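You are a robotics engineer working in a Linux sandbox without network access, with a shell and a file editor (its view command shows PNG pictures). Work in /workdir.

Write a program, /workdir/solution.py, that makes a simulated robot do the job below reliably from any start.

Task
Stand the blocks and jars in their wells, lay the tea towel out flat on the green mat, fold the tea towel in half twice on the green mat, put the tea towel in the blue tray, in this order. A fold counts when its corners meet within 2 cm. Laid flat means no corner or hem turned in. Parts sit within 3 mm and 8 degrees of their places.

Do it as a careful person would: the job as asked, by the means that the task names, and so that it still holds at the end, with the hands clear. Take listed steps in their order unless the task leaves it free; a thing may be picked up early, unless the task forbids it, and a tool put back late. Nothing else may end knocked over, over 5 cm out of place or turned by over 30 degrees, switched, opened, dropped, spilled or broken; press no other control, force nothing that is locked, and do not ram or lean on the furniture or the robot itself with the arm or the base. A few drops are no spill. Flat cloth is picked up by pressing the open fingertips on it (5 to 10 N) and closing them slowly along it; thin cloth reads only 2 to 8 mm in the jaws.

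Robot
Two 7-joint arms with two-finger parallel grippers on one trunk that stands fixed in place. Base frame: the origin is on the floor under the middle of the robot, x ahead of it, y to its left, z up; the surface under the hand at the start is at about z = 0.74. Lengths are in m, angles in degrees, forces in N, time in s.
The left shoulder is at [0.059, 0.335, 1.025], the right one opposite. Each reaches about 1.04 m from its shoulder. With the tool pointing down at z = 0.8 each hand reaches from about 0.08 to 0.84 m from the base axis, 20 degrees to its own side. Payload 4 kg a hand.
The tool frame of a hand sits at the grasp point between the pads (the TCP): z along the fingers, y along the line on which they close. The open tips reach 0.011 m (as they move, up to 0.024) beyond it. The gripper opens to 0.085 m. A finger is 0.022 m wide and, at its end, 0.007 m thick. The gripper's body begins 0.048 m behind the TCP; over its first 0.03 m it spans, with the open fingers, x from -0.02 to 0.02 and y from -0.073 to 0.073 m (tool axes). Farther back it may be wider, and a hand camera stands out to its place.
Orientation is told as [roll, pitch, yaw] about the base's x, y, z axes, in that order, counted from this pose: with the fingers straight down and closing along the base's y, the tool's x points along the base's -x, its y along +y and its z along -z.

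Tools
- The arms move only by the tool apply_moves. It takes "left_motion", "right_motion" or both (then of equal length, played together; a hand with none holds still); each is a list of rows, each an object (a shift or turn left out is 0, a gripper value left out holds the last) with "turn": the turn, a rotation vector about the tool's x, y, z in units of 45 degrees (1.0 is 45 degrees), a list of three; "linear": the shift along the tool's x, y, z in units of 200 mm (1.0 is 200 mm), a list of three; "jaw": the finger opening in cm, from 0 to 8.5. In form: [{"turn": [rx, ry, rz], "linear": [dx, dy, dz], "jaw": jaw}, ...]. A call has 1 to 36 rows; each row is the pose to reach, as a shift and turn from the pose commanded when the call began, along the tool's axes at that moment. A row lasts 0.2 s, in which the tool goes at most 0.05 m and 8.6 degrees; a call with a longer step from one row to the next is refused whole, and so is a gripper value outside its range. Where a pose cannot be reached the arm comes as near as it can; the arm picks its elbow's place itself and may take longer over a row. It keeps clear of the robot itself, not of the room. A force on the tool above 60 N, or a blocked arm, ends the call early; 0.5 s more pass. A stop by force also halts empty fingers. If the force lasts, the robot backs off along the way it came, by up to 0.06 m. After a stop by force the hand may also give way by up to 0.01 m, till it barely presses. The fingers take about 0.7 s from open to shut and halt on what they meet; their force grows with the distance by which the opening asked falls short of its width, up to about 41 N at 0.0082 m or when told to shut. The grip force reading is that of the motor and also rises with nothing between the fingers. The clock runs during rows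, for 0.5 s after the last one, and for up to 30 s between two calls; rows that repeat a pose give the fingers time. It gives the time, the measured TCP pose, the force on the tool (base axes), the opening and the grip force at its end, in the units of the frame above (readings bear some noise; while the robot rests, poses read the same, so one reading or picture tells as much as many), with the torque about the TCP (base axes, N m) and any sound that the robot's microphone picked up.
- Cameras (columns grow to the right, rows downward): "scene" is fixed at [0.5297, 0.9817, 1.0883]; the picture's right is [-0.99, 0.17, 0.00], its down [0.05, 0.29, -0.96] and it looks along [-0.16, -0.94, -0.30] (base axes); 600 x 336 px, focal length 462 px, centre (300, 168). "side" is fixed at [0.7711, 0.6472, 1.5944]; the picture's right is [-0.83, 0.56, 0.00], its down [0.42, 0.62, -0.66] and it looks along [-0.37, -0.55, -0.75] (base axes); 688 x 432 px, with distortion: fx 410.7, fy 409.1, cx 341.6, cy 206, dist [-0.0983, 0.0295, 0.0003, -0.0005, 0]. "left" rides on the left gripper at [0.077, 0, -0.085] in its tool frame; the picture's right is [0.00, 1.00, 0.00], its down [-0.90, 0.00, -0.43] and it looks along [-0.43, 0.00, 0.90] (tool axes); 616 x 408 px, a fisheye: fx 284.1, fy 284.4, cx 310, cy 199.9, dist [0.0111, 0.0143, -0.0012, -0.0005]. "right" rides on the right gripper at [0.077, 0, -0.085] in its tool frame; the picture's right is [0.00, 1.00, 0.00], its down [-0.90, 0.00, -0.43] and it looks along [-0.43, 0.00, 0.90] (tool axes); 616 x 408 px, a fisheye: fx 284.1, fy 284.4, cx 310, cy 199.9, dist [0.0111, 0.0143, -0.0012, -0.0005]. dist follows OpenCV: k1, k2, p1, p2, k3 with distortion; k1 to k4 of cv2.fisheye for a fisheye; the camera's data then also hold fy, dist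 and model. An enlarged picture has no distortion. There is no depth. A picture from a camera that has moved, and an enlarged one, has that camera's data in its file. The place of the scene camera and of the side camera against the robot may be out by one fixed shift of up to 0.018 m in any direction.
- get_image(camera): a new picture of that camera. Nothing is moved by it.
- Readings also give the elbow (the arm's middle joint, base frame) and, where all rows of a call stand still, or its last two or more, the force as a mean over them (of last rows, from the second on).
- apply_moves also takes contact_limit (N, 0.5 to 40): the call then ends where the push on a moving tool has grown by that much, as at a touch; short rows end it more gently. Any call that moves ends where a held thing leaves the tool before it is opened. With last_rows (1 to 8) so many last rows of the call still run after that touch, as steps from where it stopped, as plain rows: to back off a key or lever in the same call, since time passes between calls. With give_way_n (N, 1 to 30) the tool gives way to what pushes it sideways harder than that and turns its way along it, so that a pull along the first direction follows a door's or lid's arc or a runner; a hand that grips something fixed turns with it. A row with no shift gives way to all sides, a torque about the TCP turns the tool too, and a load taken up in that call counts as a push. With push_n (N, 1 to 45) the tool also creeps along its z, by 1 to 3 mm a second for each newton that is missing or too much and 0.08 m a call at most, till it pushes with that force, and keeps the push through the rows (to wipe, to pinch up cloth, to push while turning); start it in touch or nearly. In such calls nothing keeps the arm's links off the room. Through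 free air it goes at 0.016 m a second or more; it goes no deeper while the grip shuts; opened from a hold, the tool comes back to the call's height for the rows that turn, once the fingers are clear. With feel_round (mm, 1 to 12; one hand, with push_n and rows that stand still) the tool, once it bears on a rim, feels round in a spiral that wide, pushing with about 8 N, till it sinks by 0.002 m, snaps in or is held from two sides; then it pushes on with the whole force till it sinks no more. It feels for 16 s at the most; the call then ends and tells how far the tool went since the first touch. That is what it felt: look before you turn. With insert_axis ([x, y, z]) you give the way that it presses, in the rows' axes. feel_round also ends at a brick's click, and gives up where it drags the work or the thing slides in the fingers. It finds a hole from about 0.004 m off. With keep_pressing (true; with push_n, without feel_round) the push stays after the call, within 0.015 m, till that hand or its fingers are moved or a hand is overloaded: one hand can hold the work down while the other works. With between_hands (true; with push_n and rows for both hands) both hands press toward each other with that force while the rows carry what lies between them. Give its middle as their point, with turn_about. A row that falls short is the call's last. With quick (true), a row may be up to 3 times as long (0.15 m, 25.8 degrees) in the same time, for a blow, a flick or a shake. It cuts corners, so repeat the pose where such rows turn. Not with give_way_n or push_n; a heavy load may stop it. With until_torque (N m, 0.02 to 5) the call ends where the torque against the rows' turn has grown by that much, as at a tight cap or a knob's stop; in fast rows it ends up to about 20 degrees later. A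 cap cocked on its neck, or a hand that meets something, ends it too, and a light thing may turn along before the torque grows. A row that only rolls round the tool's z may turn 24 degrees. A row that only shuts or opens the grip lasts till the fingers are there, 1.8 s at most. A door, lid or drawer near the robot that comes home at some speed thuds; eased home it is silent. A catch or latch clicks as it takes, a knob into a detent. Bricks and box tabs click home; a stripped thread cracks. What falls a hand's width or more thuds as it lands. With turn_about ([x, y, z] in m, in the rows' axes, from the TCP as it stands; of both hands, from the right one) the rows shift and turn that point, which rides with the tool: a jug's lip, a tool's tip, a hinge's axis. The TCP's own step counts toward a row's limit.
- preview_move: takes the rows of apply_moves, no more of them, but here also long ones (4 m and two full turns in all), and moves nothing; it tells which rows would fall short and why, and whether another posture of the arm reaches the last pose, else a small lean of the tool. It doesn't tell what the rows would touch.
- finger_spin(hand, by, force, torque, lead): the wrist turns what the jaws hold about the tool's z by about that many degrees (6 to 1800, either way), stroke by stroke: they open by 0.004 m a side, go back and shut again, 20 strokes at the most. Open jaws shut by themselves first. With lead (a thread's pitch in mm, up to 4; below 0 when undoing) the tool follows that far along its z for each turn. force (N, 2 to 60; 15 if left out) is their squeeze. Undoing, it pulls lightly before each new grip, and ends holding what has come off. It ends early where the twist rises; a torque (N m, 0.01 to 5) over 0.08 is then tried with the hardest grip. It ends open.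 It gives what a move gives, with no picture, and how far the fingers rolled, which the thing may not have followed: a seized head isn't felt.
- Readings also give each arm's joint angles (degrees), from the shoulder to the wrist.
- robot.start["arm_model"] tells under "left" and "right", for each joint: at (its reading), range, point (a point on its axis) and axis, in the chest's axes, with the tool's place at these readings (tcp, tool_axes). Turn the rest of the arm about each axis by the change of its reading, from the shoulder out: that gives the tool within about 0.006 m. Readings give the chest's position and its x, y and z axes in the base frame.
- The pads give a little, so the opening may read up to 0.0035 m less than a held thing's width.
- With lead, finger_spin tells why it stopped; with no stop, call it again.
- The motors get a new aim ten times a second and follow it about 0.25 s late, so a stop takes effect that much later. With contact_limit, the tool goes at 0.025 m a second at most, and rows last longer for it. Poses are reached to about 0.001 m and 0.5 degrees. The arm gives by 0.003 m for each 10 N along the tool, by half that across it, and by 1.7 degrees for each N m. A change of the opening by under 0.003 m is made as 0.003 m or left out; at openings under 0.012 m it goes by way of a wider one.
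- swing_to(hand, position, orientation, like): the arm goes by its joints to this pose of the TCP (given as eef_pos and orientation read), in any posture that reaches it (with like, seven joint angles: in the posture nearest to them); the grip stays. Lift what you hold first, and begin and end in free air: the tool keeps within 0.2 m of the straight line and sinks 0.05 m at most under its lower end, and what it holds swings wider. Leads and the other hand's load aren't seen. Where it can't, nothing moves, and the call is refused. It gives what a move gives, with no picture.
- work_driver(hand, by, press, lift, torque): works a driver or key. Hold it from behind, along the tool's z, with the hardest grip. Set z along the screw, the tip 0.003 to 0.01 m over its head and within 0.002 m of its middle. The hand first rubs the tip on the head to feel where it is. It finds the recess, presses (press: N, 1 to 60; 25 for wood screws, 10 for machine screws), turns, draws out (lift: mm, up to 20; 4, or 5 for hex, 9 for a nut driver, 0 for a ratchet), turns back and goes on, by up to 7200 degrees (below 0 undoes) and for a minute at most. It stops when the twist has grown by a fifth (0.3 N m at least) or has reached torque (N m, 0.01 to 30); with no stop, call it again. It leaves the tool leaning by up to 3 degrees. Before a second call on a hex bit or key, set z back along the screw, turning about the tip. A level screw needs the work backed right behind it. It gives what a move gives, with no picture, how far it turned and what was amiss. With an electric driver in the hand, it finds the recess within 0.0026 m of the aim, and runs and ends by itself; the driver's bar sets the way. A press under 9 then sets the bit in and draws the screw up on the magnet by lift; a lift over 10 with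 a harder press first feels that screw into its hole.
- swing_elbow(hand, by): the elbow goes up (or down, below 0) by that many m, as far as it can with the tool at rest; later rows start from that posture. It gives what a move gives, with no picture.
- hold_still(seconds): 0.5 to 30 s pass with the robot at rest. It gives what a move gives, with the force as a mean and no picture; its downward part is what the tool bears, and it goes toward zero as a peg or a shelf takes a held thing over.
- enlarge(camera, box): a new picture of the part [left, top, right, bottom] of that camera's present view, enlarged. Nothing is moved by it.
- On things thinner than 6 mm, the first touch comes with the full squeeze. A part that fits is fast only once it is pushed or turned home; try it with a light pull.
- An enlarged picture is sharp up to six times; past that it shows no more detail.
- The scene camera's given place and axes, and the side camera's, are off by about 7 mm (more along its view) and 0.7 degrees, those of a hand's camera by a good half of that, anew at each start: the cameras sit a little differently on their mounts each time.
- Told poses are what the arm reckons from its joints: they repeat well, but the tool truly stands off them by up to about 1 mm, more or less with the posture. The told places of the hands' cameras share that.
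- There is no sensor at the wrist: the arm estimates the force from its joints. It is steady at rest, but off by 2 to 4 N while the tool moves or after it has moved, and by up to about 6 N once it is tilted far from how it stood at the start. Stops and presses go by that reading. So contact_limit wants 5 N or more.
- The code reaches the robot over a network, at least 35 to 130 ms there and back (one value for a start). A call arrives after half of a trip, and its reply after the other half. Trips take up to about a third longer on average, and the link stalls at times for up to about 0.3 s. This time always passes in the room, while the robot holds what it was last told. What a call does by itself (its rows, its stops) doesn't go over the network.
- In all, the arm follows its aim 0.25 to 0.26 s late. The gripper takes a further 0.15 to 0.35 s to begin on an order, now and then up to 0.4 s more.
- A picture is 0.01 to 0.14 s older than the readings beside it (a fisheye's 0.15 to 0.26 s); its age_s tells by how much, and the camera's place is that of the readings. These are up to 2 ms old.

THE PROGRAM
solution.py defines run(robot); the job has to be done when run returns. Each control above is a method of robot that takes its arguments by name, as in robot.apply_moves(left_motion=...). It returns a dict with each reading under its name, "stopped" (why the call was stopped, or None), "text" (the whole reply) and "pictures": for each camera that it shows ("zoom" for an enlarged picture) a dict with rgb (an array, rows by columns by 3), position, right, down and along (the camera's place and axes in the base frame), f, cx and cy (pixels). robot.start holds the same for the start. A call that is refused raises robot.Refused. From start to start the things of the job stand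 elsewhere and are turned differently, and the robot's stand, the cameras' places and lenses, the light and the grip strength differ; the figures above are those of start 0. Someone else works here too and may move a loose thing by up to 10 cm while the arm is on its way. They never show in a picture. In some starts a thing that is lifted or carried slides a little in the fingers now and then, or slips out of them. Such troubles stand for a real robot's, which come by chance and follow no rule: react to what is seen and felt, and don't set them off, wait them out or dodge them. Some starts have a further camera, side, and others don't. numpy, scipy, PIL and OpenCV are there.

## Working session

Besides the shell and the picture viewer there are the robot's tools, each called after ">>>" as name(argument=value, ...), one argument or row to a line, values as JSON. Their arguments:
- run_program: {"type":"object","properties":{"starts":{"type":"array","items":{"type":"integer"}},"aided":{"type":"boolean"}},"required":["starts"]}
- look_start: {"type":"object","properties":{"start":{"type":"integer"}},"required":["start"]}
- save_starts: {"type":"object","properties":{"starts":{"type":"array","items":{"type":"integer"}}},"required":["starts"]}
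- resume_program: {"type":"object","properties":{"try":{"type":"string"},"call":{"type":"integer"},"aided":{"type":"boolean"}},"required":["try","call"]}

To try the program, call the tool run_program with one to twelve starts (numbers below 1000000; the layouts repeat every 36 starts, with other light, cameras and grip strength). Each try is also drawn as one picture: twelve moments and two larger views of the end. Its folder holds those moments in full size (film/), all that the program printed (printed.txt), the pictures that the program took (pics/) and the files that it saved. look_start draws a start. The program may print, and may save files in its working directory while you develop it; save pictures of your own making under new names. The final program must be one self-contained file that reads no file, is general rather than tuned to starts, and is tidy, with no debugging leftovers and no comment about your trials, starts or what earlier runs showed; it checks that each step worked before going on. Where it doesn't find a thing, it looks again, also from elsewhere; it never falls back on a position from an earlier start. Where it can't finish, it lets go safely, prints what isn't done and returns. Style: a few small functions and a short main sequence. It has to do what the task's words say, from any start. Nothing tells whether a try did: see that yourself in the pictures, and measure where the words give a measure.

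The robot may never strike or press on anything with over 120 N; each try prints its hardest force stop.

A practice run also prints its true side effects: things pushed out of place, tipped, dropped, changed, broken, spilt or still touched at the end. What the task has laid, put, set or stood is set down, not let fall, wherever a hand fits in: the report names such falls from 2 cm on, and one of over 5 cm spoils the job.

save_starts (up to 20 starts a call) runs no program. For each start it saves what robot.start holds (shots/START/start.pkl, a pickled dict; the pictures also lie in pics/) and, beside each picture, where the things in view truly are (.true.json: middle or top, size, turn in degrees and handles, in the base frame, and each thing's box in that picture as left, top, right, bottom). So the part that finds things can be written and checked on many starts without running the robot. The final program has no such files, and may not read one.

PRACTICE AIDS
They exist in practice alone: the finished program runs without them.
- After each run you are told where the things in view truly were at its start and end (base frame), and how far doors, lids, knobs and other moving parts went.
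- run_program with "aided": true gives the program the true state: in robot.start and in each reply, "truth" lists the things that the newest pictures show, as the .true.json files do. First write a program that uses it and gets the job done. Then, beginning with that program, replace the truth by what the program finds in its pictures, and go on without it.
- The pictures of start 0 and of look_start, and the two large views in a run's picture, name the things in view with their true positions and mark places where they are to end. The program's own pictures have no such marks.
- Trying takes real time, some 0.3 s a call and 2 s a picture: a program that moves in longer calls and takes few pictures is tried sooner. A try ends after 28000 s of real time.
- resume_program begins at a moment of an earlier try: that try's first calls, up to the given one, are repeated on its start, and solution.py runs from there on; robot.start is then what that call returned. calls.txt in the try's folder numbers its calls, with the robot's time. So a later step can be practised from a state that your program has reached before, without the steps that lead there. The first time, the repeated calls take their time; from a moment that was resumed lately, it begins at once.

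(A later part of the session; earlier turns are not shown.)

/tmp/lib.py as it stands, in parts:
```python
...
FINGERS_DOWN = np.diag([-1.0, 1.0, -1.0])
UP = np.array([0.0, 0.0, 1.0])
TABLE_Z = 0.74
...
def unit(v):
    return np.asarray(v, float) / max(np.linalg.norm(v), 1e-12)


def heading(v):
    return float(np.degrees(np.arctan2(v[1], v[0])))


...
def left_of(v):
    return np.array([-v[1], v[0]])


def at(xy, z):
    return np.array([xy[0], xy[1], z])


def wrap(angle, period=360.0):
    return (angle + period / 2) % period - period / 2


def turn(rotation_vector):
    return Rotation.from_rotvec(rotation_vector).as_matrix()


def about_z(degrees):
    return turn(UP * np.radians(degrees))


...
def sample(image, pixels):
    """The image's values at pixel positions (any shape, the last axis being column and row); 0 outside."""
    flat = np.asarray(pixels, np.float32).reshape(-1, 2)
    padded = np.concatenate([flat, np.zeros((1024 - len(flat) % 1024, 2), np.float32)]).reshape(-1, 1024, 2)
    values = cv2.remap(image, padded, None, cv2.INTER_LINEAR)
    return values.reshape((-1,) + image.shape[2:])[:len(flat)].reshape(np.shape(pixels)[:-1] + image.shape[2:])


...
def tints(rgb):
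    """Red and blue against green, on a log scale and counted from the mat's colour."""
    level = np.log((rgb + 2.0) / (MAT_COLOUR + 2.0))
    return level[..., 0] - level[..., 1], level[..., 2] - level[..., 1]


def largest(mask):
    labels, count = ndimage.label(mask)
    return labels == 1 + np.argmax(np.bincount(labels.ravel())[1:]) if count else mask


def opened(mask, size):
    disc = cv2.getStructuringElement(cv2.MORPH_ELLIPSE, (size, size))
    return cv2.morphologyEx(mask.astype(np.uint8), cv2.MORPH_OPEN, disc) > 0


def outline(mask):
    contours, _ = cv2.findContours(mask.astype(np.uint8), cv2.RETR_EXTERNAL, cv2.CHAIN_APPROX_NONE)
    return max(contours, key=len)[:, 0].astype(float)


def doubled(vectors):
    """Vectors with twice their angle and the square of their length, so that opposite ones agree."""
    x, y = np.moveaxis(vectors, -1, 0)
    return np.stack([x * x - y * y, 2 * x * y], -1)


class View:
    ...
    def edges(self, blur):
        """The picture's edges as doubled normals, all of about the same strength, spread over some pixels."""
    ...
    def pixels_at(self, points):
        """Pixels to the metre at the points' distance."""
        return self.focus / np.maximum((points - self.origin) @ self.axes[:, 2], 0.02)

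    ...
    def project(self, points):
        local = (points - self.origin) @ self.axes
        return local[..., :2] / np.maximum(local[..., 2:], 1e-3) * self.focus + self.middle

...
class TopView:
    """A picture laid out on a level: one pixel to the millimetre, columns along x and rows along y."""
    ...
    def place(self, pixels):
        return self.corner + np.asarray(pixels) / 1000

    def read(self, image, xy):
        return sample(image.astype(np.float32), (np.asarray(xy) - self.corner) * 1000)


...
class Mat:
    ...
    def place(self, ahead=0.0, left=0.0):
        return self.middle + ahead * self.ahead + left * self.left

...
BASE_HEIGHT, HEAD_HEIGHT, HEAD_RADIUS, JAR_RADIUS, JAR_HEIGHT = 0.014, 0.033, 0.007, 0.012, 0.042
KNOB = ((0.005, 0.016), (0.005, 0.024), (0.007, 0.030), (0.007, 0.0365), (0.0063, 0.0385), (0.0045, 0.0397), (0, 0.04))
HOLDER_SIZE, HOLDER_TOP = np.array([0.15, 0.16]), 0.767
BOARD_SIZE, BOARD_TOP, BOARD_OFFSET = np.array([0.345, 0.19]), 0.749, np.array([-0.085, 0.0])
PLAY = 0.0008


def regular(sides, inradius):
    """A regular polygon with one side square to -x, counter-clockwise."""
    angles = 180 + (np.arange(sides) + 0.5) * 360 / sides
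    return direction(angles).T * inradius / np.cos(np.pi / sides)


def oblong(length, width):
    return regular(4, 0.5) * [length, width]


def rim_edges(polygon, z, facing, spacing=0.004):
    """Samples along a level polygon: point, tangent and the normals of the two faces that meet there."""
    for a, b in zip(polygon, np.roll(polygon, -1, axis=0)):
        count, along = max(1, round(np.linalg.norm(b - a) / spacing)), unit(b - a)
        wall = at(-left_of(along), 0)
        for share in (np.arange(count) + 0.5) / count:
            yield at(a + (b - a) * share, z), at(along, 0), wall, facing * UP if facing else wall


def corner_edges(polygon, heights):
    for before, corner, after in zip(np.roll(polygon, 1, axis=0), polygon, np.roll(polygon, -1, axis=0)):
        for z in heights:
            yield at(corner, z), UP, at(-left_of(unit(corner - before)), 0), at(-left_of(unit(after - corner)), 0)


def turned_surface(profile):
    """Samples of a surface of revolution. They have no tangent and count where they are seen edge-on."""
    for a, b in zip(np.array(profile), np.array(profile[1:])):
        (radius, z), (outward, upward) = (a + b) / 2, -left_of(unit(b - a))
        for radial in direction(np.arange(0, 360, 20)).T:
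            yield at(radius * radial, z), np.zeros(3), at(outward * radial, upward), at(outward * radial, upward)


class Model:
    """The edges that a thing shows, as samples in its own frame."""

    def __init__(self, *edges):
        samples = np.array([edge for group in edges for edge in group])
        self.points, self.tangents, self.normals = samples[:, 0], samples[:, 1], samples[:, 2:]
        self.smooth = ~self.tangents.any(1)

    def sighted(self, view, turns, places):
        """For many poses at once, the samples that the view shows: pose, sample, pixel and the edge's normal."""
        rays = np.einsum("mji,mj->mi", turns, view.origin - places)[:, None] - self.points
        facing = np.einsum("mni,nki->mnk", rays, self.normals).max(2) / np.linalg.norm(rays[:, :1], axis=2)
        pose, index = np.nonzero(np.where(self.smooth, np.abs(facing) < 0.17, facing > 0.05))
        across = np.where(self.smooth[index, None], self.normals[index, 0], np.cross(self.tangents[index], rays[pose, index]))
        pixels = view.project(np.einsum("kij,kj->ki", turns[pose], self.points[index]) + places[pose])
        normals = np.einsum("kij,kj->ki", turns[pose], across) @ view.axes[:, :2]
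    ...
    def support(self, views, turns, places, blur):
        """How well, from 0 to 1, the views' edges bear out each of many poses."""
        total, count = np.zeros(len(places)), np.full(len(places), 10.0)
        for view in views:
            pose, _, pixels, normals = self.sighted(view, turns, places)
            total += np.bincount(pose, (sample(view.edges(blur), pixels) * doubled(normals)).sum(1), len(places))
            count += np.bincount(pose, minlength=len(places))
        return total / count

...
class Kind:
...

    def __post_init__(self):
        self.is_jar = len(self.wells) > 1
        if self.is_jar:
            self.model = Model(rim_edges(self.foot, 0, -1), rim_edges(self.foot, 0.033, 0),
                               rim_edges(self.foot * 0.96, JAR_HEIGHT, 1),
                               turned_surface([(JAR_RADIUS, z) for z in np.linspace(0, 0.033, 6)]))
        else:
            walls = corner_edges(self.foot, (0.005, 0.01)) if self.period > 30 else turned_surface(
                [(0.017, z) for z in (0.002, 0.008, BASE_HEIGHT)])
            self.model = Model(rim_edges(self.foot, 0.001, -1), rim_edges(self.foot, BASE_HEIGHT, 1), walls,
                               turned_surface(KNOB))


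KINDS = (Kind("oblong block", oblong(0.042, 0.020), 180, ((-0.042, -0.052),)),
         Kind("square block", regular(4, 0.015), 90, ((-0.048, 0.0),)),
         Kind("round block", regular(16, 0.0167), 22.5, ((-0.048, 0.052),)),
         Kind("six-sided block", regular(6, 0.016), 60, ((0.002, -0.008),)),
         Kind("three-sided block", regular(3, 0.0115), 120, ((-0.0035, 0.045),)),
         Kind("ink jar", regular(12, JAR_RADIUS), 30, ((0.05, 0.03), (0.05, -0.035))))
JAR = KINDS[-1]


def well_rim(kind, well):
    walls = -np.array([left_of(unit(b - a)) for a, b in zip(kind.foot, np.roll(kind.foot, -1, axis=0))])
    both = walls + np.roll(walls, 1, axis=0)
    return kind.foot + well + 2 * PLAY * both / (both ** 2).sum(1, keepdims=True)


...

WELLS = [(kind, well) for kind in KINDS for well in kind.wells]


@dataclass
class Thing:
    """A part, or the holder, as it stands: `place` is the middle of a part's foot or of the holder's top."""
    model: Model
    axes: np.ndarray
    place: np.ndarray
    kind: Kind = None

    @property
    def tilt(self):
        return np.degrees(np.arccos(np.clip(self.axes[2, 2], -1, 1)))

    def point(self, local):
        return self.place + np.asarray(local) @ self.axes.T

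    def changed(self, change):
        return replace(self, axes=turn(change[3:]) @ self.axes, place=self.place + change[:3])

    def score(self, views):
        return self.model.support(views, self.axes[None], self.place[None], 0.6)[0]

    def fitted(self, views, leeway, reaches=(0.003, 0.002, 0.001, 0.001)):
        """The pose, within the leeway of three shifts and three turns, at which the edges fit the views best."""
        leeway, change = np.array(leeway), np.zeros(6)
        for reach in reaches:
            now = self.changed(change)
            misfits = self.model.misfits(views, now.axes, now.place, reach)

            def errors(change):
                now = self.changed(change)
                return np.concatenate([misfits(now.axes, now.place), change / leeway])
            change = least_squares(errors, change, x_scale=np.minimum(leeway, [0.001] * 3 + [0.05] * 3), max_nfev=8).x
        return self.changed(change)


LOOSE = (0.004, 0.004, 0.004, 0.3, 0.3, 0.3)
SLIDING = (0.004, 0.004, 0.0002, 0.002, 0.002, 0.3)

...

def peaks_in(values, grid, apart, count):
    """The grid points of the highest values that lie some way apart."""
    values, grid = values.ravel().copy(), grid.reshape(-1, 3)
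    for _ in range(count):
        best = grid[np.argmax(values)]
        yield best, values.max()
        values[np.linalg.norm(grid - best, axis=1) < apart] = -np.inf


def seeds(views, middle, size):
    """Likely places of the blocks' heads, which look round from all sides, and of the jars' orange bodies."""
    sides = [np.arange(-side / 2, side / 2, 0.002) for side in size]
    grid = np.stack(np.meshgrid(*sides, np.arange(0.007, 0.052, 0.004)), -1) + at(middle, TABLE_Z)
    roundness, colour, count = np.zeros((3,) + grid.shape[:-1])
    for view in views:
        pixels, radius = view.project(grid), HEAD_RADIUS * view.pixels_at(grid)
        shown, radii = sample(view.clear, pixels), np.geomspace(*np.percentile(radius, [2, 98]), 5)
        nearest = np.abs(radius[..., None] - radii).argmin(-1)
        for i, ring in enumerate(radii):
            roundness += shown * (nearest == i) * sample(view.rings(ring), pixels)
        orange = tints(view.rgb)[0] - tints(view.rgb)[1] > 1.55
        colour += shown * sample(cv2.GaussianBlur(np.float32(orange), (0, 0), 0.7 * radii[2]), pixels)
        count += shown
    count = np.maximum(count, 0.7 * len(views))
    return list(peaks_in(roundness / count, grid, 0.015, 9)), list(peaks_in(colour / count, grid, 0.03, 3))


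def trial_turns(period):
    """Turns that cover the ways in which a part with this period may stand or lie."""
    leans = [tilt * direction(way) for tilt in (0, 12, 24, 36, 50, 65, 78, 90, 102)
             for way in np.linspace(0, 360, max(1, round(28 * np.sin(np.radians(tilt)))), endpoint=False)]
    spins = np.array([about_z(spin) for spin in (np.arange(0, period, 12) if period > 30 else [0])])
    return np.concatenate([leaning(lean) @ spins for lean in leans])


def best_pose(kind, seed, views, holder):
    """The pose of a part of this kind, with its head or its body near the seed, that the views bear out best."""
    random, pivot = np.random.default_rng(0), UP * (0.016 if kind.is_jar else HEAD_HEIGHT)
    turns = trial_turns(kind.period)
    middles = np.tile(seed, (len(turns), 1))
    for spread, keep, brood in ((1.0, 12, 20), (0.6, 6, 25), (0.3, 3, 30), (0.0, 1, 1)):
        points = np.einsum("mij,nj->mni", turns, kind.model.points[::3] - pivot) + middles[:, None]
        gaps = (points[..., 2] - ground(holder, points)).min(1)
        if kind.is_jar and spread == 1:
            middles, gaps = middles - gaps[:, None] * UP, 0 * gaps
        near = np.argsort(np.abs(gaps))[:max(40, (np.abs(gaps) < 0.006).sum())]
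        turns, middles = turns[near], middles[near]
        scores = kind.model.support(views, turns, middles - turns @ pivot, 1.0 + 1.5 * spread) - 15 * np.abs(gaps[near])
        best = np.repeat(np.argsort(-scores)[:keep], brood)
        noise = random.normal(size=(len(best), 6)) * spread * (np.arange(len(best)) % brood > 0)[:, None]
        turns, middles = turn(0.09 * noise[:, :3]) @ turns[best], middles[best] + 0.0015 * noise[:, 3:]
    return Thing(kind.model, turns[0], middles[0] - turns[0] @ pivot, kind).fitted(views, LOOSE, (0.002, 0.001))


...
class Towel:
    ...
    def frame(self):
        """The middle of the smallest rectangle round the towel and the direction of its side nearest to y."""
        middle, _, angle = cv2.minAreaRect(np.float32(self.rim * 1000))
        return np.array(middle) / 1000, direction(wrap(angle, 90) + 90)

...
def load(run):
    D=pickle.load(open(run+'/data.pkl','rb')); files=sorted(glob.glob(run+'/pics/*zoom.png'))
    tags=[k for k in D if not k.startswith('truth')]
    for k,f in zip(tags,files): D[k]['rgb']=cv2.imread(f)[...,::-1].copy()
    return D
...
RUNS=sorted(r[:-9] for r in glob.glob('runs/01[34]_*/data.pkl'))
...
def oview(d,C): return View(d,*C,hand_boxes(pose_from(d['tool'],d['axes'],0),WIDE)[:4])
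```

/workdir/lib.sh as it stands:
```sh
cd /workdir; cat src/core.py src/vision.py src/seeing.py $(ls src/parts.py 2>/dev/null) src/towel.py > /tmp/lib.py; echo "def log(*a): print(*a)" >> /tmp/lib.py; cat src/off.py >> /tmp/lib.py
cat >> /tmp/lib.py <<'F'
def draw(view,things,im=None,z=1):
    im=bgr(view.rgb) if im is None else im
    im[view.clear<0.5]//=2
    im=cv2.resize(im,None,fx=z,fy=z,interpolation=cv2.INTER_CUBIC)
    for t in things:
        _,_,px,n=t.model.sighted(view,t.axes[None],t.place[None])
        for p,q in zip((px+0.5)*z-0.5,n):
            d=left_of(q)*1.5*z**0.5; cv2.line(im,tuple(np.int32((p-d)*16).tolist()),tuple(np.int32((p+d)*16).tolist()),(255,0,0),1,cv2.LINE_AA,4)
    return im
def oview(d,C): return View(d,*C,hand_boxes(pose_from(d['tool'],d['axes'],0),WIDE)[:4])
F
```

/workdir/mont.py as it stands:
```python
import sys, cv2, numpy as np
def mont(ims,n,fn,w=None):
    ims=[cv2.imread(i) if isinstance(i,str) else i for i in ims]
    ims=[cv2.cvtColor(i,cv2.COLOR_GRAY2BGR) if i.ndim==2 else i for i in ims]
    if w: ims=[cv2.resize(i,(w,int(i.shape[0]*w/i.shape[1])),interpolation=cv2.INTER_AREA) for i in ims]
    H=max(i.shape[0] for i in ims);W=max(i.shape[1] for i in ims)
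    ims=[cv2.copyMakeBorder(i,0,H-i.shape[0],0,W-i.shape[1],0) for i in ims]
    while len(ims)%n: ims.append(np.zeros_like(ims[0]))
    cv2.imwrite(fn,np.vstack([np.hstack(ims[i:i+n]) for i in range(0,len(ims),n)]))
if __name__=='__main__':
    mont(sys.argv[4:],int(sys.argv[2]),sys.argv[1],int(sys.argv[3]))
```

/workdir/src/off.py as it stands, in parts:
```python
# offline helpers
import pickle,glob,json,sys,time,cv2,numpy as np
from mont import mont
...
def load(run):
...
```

```bash
cd /workdir; python3 - <<'F'
s=open('src/seeing.py').read()
s=s.replace('''HOLDER_SIZE, HOLDER_TOP = np.array([0.15, 0.16]), 0.767
BOARD_SIZE, BOARD_TOP, BOARD_OFFSET = np.array([0.345, 0.19]), 0.749, np.array([-0.085, 0.0])
PLAY = 0.0008
''','''HOLDER_SIZE, HOLDER_TOP, WELL_DEPTH, PLAY = np.array([0.15, 0.16]), 0.767, 0.011, 0.0008
BOARD_SIZE, BOARD_TOP, BOARD_OFFSET = np.array([0.345, 0.19]), 0.749, np.array([-0.085, 0.0])
''')
s=s.replace('''def rim_edges(''','''def wall_normals(polygon):
    return -np.array([left_of(unit(b - a)) for a, b in zip(polygon, np.roll(polygon, -1, axis=0))])


def prism(polygon, bottom, top):
    """The faces of an upright prism, each as its outward normal and its offset."""
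    walls = [(*normal, 0, normal @ corner) for normal, corner in zip(wall_normals(polygon), polygon)]
    return np.array(walls + [(0, 0, 1, top), (0, 0, -1, -bottom)])


def rim_edges(''',1)
s=s.replace('''    """The edges that a thing shows, as samples in its own frame."""

    def __init__(self, *edges):
        samples = np.array([edge for group in edges for edge in group])
        self.points, self.tangents, self.normals = samples[:, 0], samples[:, 1], samples[:, 2:]
        self.smooth = ~self.tangents.any(1)
''','''    """A thing in its own frame: the prisms that it fills, and samples of the edges that it shows."""

    def __init__(self, solids, *edges):
        self.solids, self.samples = solids, np.array([edge for group in edges for edge in group])
        self.points, self.tangents, self.normals = self.samples[:, 0], self.samples[:, 1], self.samples[:, 2:]
        self.smooth = ~self.tangents.any(1)

    def above(self, height):
        return Model(self.solids, self.samples[self.points[:, 2] > height])
''')
s=s.replace('''            total += np.bincount(pose, (sample(view.edges(blur), pixels) * doubled(normals)).sum(1), len(places))
''','''            edges = view.edges(max(0.6, round(blur * view.pixels_at(places[0]) * 2) / 2))
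            total += np.bincount(pose, (sample(edges, pixels) * doubled(normals)).sum(1), len(places))
''')
s=s.replace('''"""How well, from 0 to 1, the views' edges bear out each of many poses."""''','''"""How well, from 0 to 1, the views' edges bear out each of many poses, give or take `blur` metres."""''')
a=s.index('    def __post_init__'); b=s.index('KINDS = ')
s=s[:a]+'''    def __post_init__(self):
        self.is_jar = len(self.wells) > 1
        if self.is_jar:
            self.handle_height, self.handle_width = JAR_HEIGHT - 0.009, 2 * JAR_RADIUS
            self.model = Model([prism(self.foot, 0, JAR_HEIGHT)], rim_edges(self.foot, 0, -1),
                               rim_edges(self.foot, 0.033, 0), rim_edges(self.foot * 0.96, JAR_HEIGHT, 1),
                               turned_surface([(JAR_RADIUS, z) for z in np.linspace(0, 0.033, 6)]))
        else:
            self.handle_height, self.handle_width = HEAD_HEIGHT, 2 * HEAD_RADIUS
            walls = corner_edges(self.foot, (0.005, 0.01)) if self.period > 30 else turned_surface(
                [(0.017, z) for z in (0.002, 0.008, BASE_HEIGHT)])
            self.model = Model([prism(self.foot, 0, BASE_HEIGHT), prism(regular(8, HEAD_RADIUS), BASE_HEIGHT, 0.04)],
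                               rim_edges(self.foot, 0.001, -1), rim_edges(self.foot, BASE_HEIGHT, 1), walls,
                               turned_surface(KNOB))


'''+s[b:]
a=s.index('def well_rim'); b=s.index('def peaks_in')
s=s[:a]+'''WELLS = [(kind, well) for kind in KINDS for well in kind.wells]


def well_rim(kind, well):
    both = wall_normals(kind.foot) + np.roll(wall_normals(kind.foot), 1, axis=0)
    return kind.foot + well + 2 * PLAY * both / (both ** 2).sum(1, keepdims=True)


def holder_model(wells):
    """The holder with these wells empty, on its board between the board's corner stops, on the table."""
    solids = [prism(oblong(*HOLDER_SIZE), -1, 0), prism(oblong(*HOLDER_SIZE + 0.018), -1, -0.01),
              prism(oblong(*BOARD_SIZE) + BOARD_OFFSET, -1, BOARD_TOP - HOLDER_TOP),
              prism(oblong(3, 3), -1, TABLE_Z - HOLDER_TOP)]
    return Model(solids, rim_edges(oblong(*HOLDER_SIZE), 0, 1, 0.008),
                 *(rim_edges(well_rim(kind, well)[::-1], 0, 1) for kind, well in wells))


@dataclass
class Thing:
    """A part, or the holder, as it stands: `place` is the middle of a part's foot or of the holder's top."""
    model: Model
    axes: np.ndarray
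    place: np.ndarray
    kind: Kind = None

    @property
    def tilt(self):
        return np.degrees(np.arccos(np.clip(self.axes[2, 2], -1, 1)))

    @property
    def middle(self):
        return self.point(0.015 * UP)

    def point(self, local):
        return self.place + np.asarray(local) @ self.axes.T

    def local(self, points):
        return (points - self.place) @ self.axes

    def gap_to(self, points):
        """About how far the points lie outside it."""
        local = self.local(points)
        return np.min([(local @ faces[:, :3].T - faces[:, 3]).max(-1) for faces in self.model.solids], axis=0)

    def score(self, views):
        return self.model.support(views, self.axes[None], self.place[None], 0.0003)[0]

    def changes(self, amounts, frame):
        """Axes and places after shifts and turns along the frame's axes; the turns are about a block's head."""
        axes, pivot = turn(amounts[..., 3:] @ frame.T) @ self.axes, UP * HEAD_HEIGHT * (self.kind is not None)
        return axes, self.point(pivot) + amounts[..., :3] @ frame.T - axes @ pivot

    def searched(self, views, leeway, frame=np.eye(3)):
        """The pose, within about the leeway of three shifts and three turns, that the views bear out best."""
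        random, best = np.random.default_rng(0), np.zeros((1, 6))
        for spread, blur in ((1.0, 0.0015), (0.5, 0.001), (0.25, 0.0006)):
            trials = np.vstack([best, best[random.integers(len(best), size=300)] + random.normal(size=(300, 6)) * spread])
            scores = self.model.support(views, *self.changes(trials * leeway, frame), blur)
            best = trials[np.argsort(0.005 * (trials ** 2).sum(1) - scores)[:8]]
        return Thing(self.model, *self.changes(best[0] * leeway, frame), self.kind)

    def fitted(self, views, leeway, frame=np.eye(3), reaches=(0.003, 0.002, 0.001, 0.001)):
        """The pose nearby, within the leeway of three shifts and three turns, at which the edges fit the views best."""
        leeway, change = np.array(leeway), np.zeros(6)
        for reach in reaches:
            misfits = self.model.misfits(views, *self.changes(change, frame), reach)
            change = least_squares(lambda change: np.concatenate([misfits(*self.changes(change, frame)), change / leeway]),
                                   change, x_scale=np.minimum(leeway, [0.001] * 3 + [0.05] * 3), max_nfev=8).x
        return Thing(self.model, *self.changes(change, frame), self.kind)


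LOOSE = (0.004, 0.004, 0.004, 0.3, 0.3, 0.3)
SLIDING = (0.004, 0.004, 0.00002, 0.0002, 0.0002, 0.3)


def holder_in(view, middle):
    """The holder, found by its reddish top and the pattern of its wells, or None."""
    top = TopView(view, middle, (0.6, 0.6), HOLDER_TOP)
    red, blue = tints(cv2.GaussianBlur(top.rgb, (0, 0), 1.5))
    patch = largest(opened((red > 0.76) & (red < 1.1) & (red + blue > 0.62), 5))
    if patch.sum() < 4000:
        return None
    middle, _, angle = cv2.minAreaRect(np.float32(top.place(outline(patch)) * 1000))
    options = [Thing(holder_model(WELLS), about_z(angle + quarter), at(np.array(middle) / 1000, HOLDER_TOP))
               .searched([view], (0.006, 0.006, 0, 0, 0, 0.04)).fitted([view], SLIDING) for quarter in range(0, 360, 90)]
    holder = max(options, key=lambda option: option.score([view]))
    return holder if holder.score([view]) > 0.3 else None


'''+s[b:]
s=s.replace('''def seeds(views''','''def orange_in(view):
    red, blue = tints(view.rgb)
    return np.float32(red - blue > 1.55)


def seeds(views''')
s=s.replace('''        orange = tints(view.rgb)[0] - tints(view.rgb)[1] > 1.55
        colour += shown * sample(cv2.GaussianBlur(np.float32(orange), (0, 0), 0.7 * radii[2]), pixels)''','''        colour += shown * sample(cv2.GaussianBlur(orange_in(view), (0, 0), 0.7 * radii[2]), pixels)''')
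s=s.replace("np.arange(0.007, 0.052, 0.004)","np.arange(0.007, 0.064, 0.004)")
s=s.replace("peaks_in(roundness / count, grid, 0.015, 9)","peaks_in(roundness / count, grid, 0.015, 12)").replace("peaks_in(colour / count, grid, 0.03, 3)","peaks_in(colour / count, grid, 0.03, 4)")
a=s.index('def best_pose')
s=s[:a]+'''def gaps_below(points, holder):
    """How far each set of points floats over what lies beneath it; in a well it may lie lower."""
    over_wells = (np.abs(holder.local(points.mean(-2))[..., :2]) < HOLDER_SIZE / 2).all(-1)
    gaps = holder.gap_to(points).min(-1)
    return np.clip(0, gaps, gaps + WELL_DEPTH * over_wells)


def best_pose(kind, seed, views, holder):
    """The pose of a part of this kind, with its head or its body near the seed, that the views bear out best."""
    random, pivot = np.random.default_rng(0), UP * (0.016 if kind.is_jar else HEAD_HEIGHT)
    turns = trial_turns(kind.period)
    middles = np.tile(seed, (len(turns), 1))
    for spread, keep, brood in ((1.0, 12, 20), (0.6, 6, 25), (0.3, 3, 30), (0.0, 1, 1)):
        gaps = gaps_below((kind.model.points[::3] - pivot) @ turns.transpose(0, 2, 1) + middles[:, None], holder)
        if kind.is_jar and spread == 1:
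            middles, gaps = middles - gaps[:, None] * UP, 0 * gaps
        near = np.argsort(np.abs(gaps))[:max(40, (np.abs(gaps) < 0.006).sum())]
        turns, middles = turns[near], middles[near]
        scores = kind.model.support(views, turns, middles - turns @ pivot, 0.0006 + 0.0009 * spread)
        best = np.repeat(np.argsort(15 * np.abs(gaps[near]) - scores)[:keep], brood)
        noise = random.normal(size=(len(best), 6)) * spread * (np.arange(len(best)) % brood > 0)[:, None]
        turns, middles = turn(0.09 * noise[:, :3]) @ turns[best], middles[best] + 0.0015 * noise[:, 3:]
    part = Thing(kind.model, turns[0], middles[0] - turns[0] @ pivot, kind)
    return (lid_end_up(part, views) if kind.is_jar else part).fitted(views, LOOSE, reaches=(0.002, 0.001))


def lid_end_up(jar, views):
    """The jar, turned end for end if its orange shows where its lid should be."""
    ends = jar.point(np.outer([0.004, JAR_HEIGHT - 0.004], UP))
    foot, lid = sum(sample(orange_in(view), view.project(ends)) for view in views)
    return replace(jar, axes=jar.axes @ FINGERS_DOWN, place=jar.point(JAR_HEIGHT * UP)) if lid > foot + 0.5 else jar


def parts_in(views, holder, middle, size, kinds, known):
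    """The parts of the given kinds (one may be listed twice) that the views show in a region, besides the known ones."""
    heads, bodies = ([seed for seed, strength in found if strength > least
                      and all(part.gap_to(seed) > 0.004 for part in known)]
                     for found, least in zip(seeds(views, middle, size), (0.08, 0.25)))
    found = [best_pose(kind, seed, views, holder) for kind in {kind.name: kind for kind in kinds}.values()
             for seed in (bodies if kind.is_jar else heads)]
    parts, wanted = [], [kind.name for kind in kinds]
    for part in sorted(found, key=lambda part: -part.score(views)):
        free = all(np.linalg.norm(part.middle - other.middle) > 0.018 for other in parts + known)
        if part.kind.name in wanted and free and part.score(views) > 0.22:
            wanted.remove(part.kind.name)
            parts.append(part)
    return parts
'''
s=s.replace("JAR = KINDS[-1]\n\n\nWELLS","WELLS")
open('src/seeing.py','w').write(s)
F
cat > /tmp/a.py <<'F'
import sys; sys.path[:0]=['/workdir','/tmp']
from lib import *
ims=[]
for r in RUNS[int(sys.argv[1])::2]:
    D=load(r); C=pickle.load(open(r+'/cal.pkl','rb'))
    T=D['truth']; m=[t for t in T if 'green' in t['name']][0]['top']
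    true=np.array([m[0]+0.095,m[1]+0.375,HOLDER_TOP])
    H=[oview(D[k],C['L']) for k in ('H0','H2')]
    t=time.time(); holder=holder_in(H[0],true[:2]+[0.03,0.05]); holder=holder.fitted(H,SLIDING); print(r,(holder.place-true)*1000,heading(holder.axes[:,0]),holder.score(H),time.time()-t)
    V=[oview(D[k],C['L']) for k in ('B0','B1','B2','B3')]
    t=time.time(); P=parts_in(V,holder,holder.point([-0.16,0,0])[:2],(0.28,0.38),[k for k,_ in WELLS],[]); print(len(P),'found',time.time()-t)
    for p in P:
        c=p.point(UP*0.02); q=min([t for t in T if 'centre' in t],key=lambda t:np.linalg.norm(t['centre']-c))
        print('  ',p.kind.name[:5],q['name'][:5],((c-q['centre'])*1000).round(1),round(p.tilt),q['tilt'],round(wrap(heading(p.axes[:,0])-q['yaw'],p.kind.period),1),round(p.score(V),2))
F
bash lib.sh; export OMP_NUM_THREADS=1; python3 /tmp/a.py 0 > /tmp/o0 2>&1 & python3 /tmp/a.py 1 > /tmp/o1 2>&1; wait; cat /tmp/o0 /tmp/o1
```

```text
Traceback (most recent call last):
  File "/tmp/a.py", line 9, in <module>
    t=time.time(); holder=holder_in(H[0],true[:2]+[0.03,0.05]); holder=holder.fitted(H,SLIDING); print(r,(holder.place-true)*1000,heading(holder.axes[:,0]),holder.score(H),time.time()-t)
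                                                                       ^^^^^^^^^^^^^
AttributeError: 'NoneType' object has no attribute 'fitted'
runs/013_start1 [ 0.0337 -1.1002 -0.0157] 0.11397478598844901 0.4785862891014829 0.8113114833831787
7 found 12.172486782073975
   ink j ink j [ 0.   0.1 -2.4] 1 0 -8.7 0.54
   ink j ink j [ 0.   0.1 -1.4] 1 0 14.8 0.52
   three three [-0.3  4.6  1.2] 0 0 -29.5 0.48
   round round [ 0.4 -0.6  0.2] 2 0 -8.6 0.45
   squar squar [-2.4 -0.8  0.2] 33 35 -0.3 0.43
   oblon oblon [ 0.5 -1.  -0.6] 4 0 89.2 0.42
   six-s six-s [-0.3  1.  -0.6] 21 22 26.5 0.4
Traceback (most recent call last):
  File "/tmp/a.py", line 9, in <module>
    t=time.time(); holder=holder_in(H[0],true[:2]+[0.03,0.05]); holder=holder.fitted(H,SLIDING); print(r,(holder.place-true)*1000,heading(holder.axes[:,0]),holder.score(H),time.time()-t)
                                                                       ^^^^^^^^^^^^^
AttributeError: 'NoneType' object has no attribute 'fitted'
```

```bash
cd /workdir; cat > /tmp/b.py <<'F'
import sys; sys.path[:0]=['/workdir','/tmp']
from lib import *
for r in RUNS:
    D=load(r); C=pickle.load(open(r+'/cal.pkl','rb'))
    T=D['truth']; m=[t for t in T if 'green' in t['name']][0]['top']
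    true=np.array([m[0]+0.095,m[1]+0.375,HOLDER_TOP]); out=[]
    for k in ('H0','H2'):
        v=oview(D[k],C['L']); rgb=cv2.GaussianBlur(v.rgb,(0,0),2)
        for p in ([0.02,-0.06,0],[0.04,0.068,0],[0.02,0.088,-0.018],[0.0,0.13,-0.027]):
            c=sample(rgb,v.project(true+p)[None])[0]; out.append('%.2f/%.2f'%tints(c))
        out.append('|')
    print(r[5:],*out)
F
python3 /tmp/b.py
```

```text
013_start0 0.76/-0.10 0.81/-0.20 0.81/-0.20 0.56/-0.13 | 0.75/-0.08 0.75/-0.09 0.67/-0.22 0.38/0.19 |
013_start1 0.77/-0.10 0.81/-0.19 0.81/-0.19 0.56/-0.11 | 0.73/-0.05 0.74/-0.07 0.66/-0.21 0.38/0.19 |
013_start4 0.75/-0.05 0.80/-0.16 0.81/-0.18 0.58/-0.10 | 0.72/-0.03 0.73/-0.07 0.66/-0.20 0.38/0.19 |
013_start5 0.74/-0.07 0.79/-0.18 0.81/-0.18 0.55/-0.09 | 0.71/-0.05 0.72/-0.08 0.66/-0.20 0.38/0.19 |
014_start10 0.76/-0.07 0.81/-0.17 0.82/-0.18 0.56/-0.11 | 0.73/-0.05 0.75/-0.07 0.67/-0.19 0.38/0.19 |
014_start12 0.73/-0.07 0.79/-0.18 0.80/-0.17 0.55/-0.09 | 0.69/-0.04 0.72/-0.07 0.65/-0.18 0.38/0.19 |
014_start2 0.75/-0.08 0.78/-0.16 0.79/-0.16 0.54/-0.10 | 0.72/-0.05 0.73/-0.07 0.64/-0.19 0.38/0.19 |
014_start21 0.77/-0.07 0.83/-0.20 0.83/-0.20 0.59/-0.12 | 0.75/-0.05 0.75/-0.06 0.68/-0.20 0.38/0.19 |
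014_start26 0.78/-0.08 0.82/-0.17 0.83/-0.18 0.58/-0.09 | 0.75/-0.05 0.75/-0.07 0.67/-0.22 0.38/0.19 |
014_start29 0.78/-0.09 0.81/-0.16 0.81/-0.18 0.56/-0.10 | 0.74/-0.06 0.75/-0.08 0.66/-0.20 0.38/0.19 |
014_start6 0.76/-0.07 0.81/-0.17 0.81/-0.18 0.56/-0.10 | 0.72/-0.04 0.75/-0.07 0.67/-0.20 0.38/0.19 |
```

```bash
cd /workdir; python3 - <<'F'
s=open('src/seeing.py').read()
a=s.index('    patch = largest(opened((red > 0.76)'); b=s.index('def peaks_in')
s=s[:a]+'''    labels, count = ndimage.label(opened((red > 0.65) & (red < 1.1) & (red + blue > 0.55), 5))
    options = []
    for patch in (labels == label for label in 1 + np.flatnonzero(np.bincount(labels.ravel())[1:] > 5000)):
        middle, size, angle = cv2.minAreaRect(np.float32(top.place(outline(patch)) * 1000))
        options += [Thing(holder_model(WELLS), about_z(angle + quarter), at(np.array(middle) / 1000, HOLDER_TOP))
                    .searched([view], (0.006, 0.006, 0, 0, 0, 0.04)).fitted([view], SLIDING)
                    for quarter in range(0, 360, 90) if max(size) < 230]
    holder = max(options, key=lambda option: option.score([view]), default=None)
    return holder if holder and holder.score([view]) > 0.3 else None


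'''+s[b:]
s=s.replace("labels, count = ndimage.label(opened((red > 0.65)","labels, _ = ndimage.label(opened((red > 0.65)")
open('src/seeing.py','w').write(s)
F
bash lib.sh; export OMP_NUM_THREADS=1; python3 /tmp/a.py 0 > /tmp/o0 2>&1 & python3 /tmp/a.py 1 > /tmp/o1 2>&1; wait; cat /tmp/o0 /tmp/o1 | cut -c1-90
```

```text
runs/013_start0 [-0.6355 -0.0025  0.0043] 0.009794625043552985 0.6586673426328435 0.782871
7 found 13.215739250183105
   ink j ink j [-1.3 -0.3  0.3] 1 0 -5.5 0.57
   three three [-4.7 -4.1  3.5] 2 0 -29.7 0.53
   ink j ink j [-1.3 -0.3  0.1] 1 0 -6.1 0.53
   oblon oblon [-1.4  0.3  1.8] 1 0 -89.9 0.51
   six-s six-s [-1.8  0.   1.3] 1 0 -29.6 0.5
   round round [-0.9  0.2  1.3] 3 0 -9.8 0.48
   squar squar [-1.7 -0.2  1. ] 2 0 0.1 0.48
runs/013_start4 [ 0.1074 -0.2501 -0.0127] 0.004019310581594965 0.6626356897291333 0.729679
7 found 13.513084888458252
   oblon oblon [-0.2 -0.2  0.3] 1 0 -90.0 0.52
   six-s six-s [-0.4  0.   0.6] 1 0 -30.0 0.5
   round round [ 0.  -0.2 -0.1] 1 0 11.2 0.5
   three three [-6.4 -1.4  2.6] 0 0 -29.5 0.48
   ink j ink j [-1.  -2.8 -0.9] 8 0 -1.4 0.47
   squar squar [-0.6 -0.   1.1] 0 0 0.8 0.46
   ink j ink j [-0.4 -0.6 11. ] 126 90 -2.3 0.3
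runs/014_start10 [-0.3627  0.0973 -0.0035] 0.13167048989673652 0.5108891475362282 0.666267
7 found 12.008830547332764
   ink j ink j [ 0.5 -0.8 -0.1] 3 0 13.9 0.56
   round round [-0.4 -0.9  1. ] 5 0 -6.0 0.51
   three three [ 4.9 -4.7  1.2] 1 0 -30.5 0.51
   ink j ink j [ 0.1 -0.6 -0.9] 3 0 10.4 0.48
   six-s six-s [-0.3 -0.6  1.9] 21 22 29.4 0.45
   oblon oblon [1.5 0.1 3. ] 6 0 -89.4 0.41
   squar squar [-0.6 -0.6  1.1] 3 0 0.3 0.39
runs/014_start2 [ 0.0814 -0.682   0.0079] 0.08717920974589198 0.508854686551511 0.72619104
7 found 11.329611539840698
   ink j ink j [ 1.2  1.6 -0.8] 5 0 0.1 0.58
   round round [0.  0.  0.5] 4 0 10.7 0.55
   three three [ 3.8 -3.6  1.9] 1 0 -30.2 0.54
   ink j ink j [ 0.4  0.7 -0.3] 3 0 -0.0 0.5
   oblon oblon [-0.4  0.5  0.3] 4 0 -89.9 0.5
   squar squar [-0.7  1.5  1.3] 21 23 1.8 0.39
   six-s six-s [-0.3  1.4  1.3] 20 21 27.1 0.38
runs/014_start26 [ 0.9816  1.1501 -0.0002] 0.004275114871473104 0.48551108313936064 0.6653
7 found 11.021604537963867
   ink j ink j [-0.3  0.3  0.1] 1 0 2.5 0.51
   six-s six-s [-0.8  1.1 -0.2] 1 0 -29.2 0.41
   round round [-0.5  0.1  0.5] 4 0 4.0 0.4
   three three [-5.5  3.4  1.1] 2 0 -31.0 0.39
   squar squar [-0.8  0.4  1.4] 4 0 0.4 0.39
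   oblon oblon [0.5 0.4 3. ] 19 23 -85.0 0.37
   ink j ink j [12.1  0.2  2.4] 88 90 -10.7 0.26
runs/014_start6 [ 2.0876  2.3019 -0.0099] -0.4414500156416702 0.44940649365706087 0.652994
7 found 10.85368275642395
   ink j ink j [-1.2  0.  -1.8] 1 0 2.3 0.49
   three three [-3.3 -4.4  2.1] 89 90 57.1 0.48
   ink j ink j [-0.5  0.6 -0.3] 0 0 5.8 0.47
   round round [-0.1  1.1  1.3] 4 0 10.0 0.47
   oblon oblon [-0.5  1.3  1.5] 1 0 -89.5 0.46
   six-s six-s [-1.1  1.4  2.2] 1 0 -28.5 0.42
   squar squar [0.6 0.1 0.9] 16 0 0.7 0.36
runs/013_start1 [ 0.0341 -1.1001 -0.0156] 0.11381504186472126 0.4785754370776383 0.7996490
7 found 12.504887580871582
   ink j ink j [ 0.   0.1 -2.4] 1 0 -8.7 0.54
   ink j ink j [ 0.1  0.1 -1.3] 1 0 14.8 0.52
   three three [-0.3  4.6  1.2] 0 0 -29.5 0.48
   round round [ 0.4 -0.7  0.2] 2 0 -8.3 0.45
   squar squar [-2.4 -0.8  0.2] 33 35 -0.3 0.43
   oblon oblon [ 0.5 -1.  -0.6] 4 0 89.2 0.42
   six-s six-s [-0.2  1.2 -1. ] 20 22 26.1 0.4
runs/013_start5 [ 0.4653 -0.1563 -0.008 ] -0.17741647085708648 0.6493027365250602 0.724291
7 found 12.954784870147705
   ink j ink j [ 0.5  0.1 -1.5] 2 0 -4.2 0.52
   oblon oblon [ 0.5 -0.2  1.3] 1 0 -89.6 0.46
   ink j ink j [ 0.7  0.  -0.4] 1 0 -4.3 0.46
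   round round [-0.  -0.9  0.1] 4 0 8.2 0.44
   six-s six-s [ 0.4 -0.   0.2] 3 0 -29.9 0.41
   squar squar [-0.8  0.7 -0.9] 4 0 -0.0 0.35
   three three [-15.5 -20.1  -2.4] 120 90 -18.8 0.31
runs/014_start12 [ 0.3995  0.8505 -0.0239] -0.009964961237770627 0.5673782940756229 0.7372
7 found 11.262459516525269
   ink j ink j [-0.4 -0.1 -0. ] 0 0 6.6 0.55
   ink j ink j [ 1.1 -0.3 -0.6] 5 0 12.8 0.55
   round round [-0.5  0.   1.3] 3 0 2.0 0.52
   oblon oblon [-0.5 -0.   1.3] 2 0 -89.6 0.51
   three three [5.7 1.8 2.5] 2 0 -30.5 0.48
   six-s six-s [0.  0.6 0.7] 26 26 23.8 0.43
   squar print [31.1 61.3 19. ] 100 0 -9.9 0.25
runs/014_start21 [-1.2016  0.3249 -0.0007] 0.11386467371573461 0.4925034056911108 0.685495
7 found 11.483292579650879
   round round [-0.8  0.1  1.4] 1 0 -9.7 0.54
   oblon oblon [-0.9  0.   0.9] 1 0 89.6 0.53
   ink j ink j [ 0.3  0.5 -0. ] 3 0 -5.4 0.52
   squar squar [-0.8  0.   1.6] 2 0 -0.9 0.51
   ink j ink j [-1.3 -0.7 -0.4] 90 90 0.1 0.49
   three three [-5.5 -4.2  0.3] 18 18 -33.2 0.49
   six-s six-s [-1.   0.3  1.1] 2 0 -29.9 0.46
runs/014_start29 [1.485  0.6421 0.0158] 0.04925021575356674 0.4547283699028474 0.651494264
7 found 11.069695472717285
   ink j ink j [-0.2 -0.3  1.2] 1 0 0.3 0.52
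   ink j ink j [ 0.3 -2.3  0.6] 91 90 1.2 0.49
   round round [ 0.  -0.2  3. ] 0 0 -11.0 0.49
   three three [-2.9  4.1  2.5] 2 0 -30.0 0.49
   oblon oblon [-1.4 -0.7  2.2] 1 0 -89.7 0.46
   six-s six-s [-1.1 -0.8  2.1] 2 0 29.0 0.45
   squar squar [-0.9 -0.7  2.3] 21 21 4.2 0.4
```

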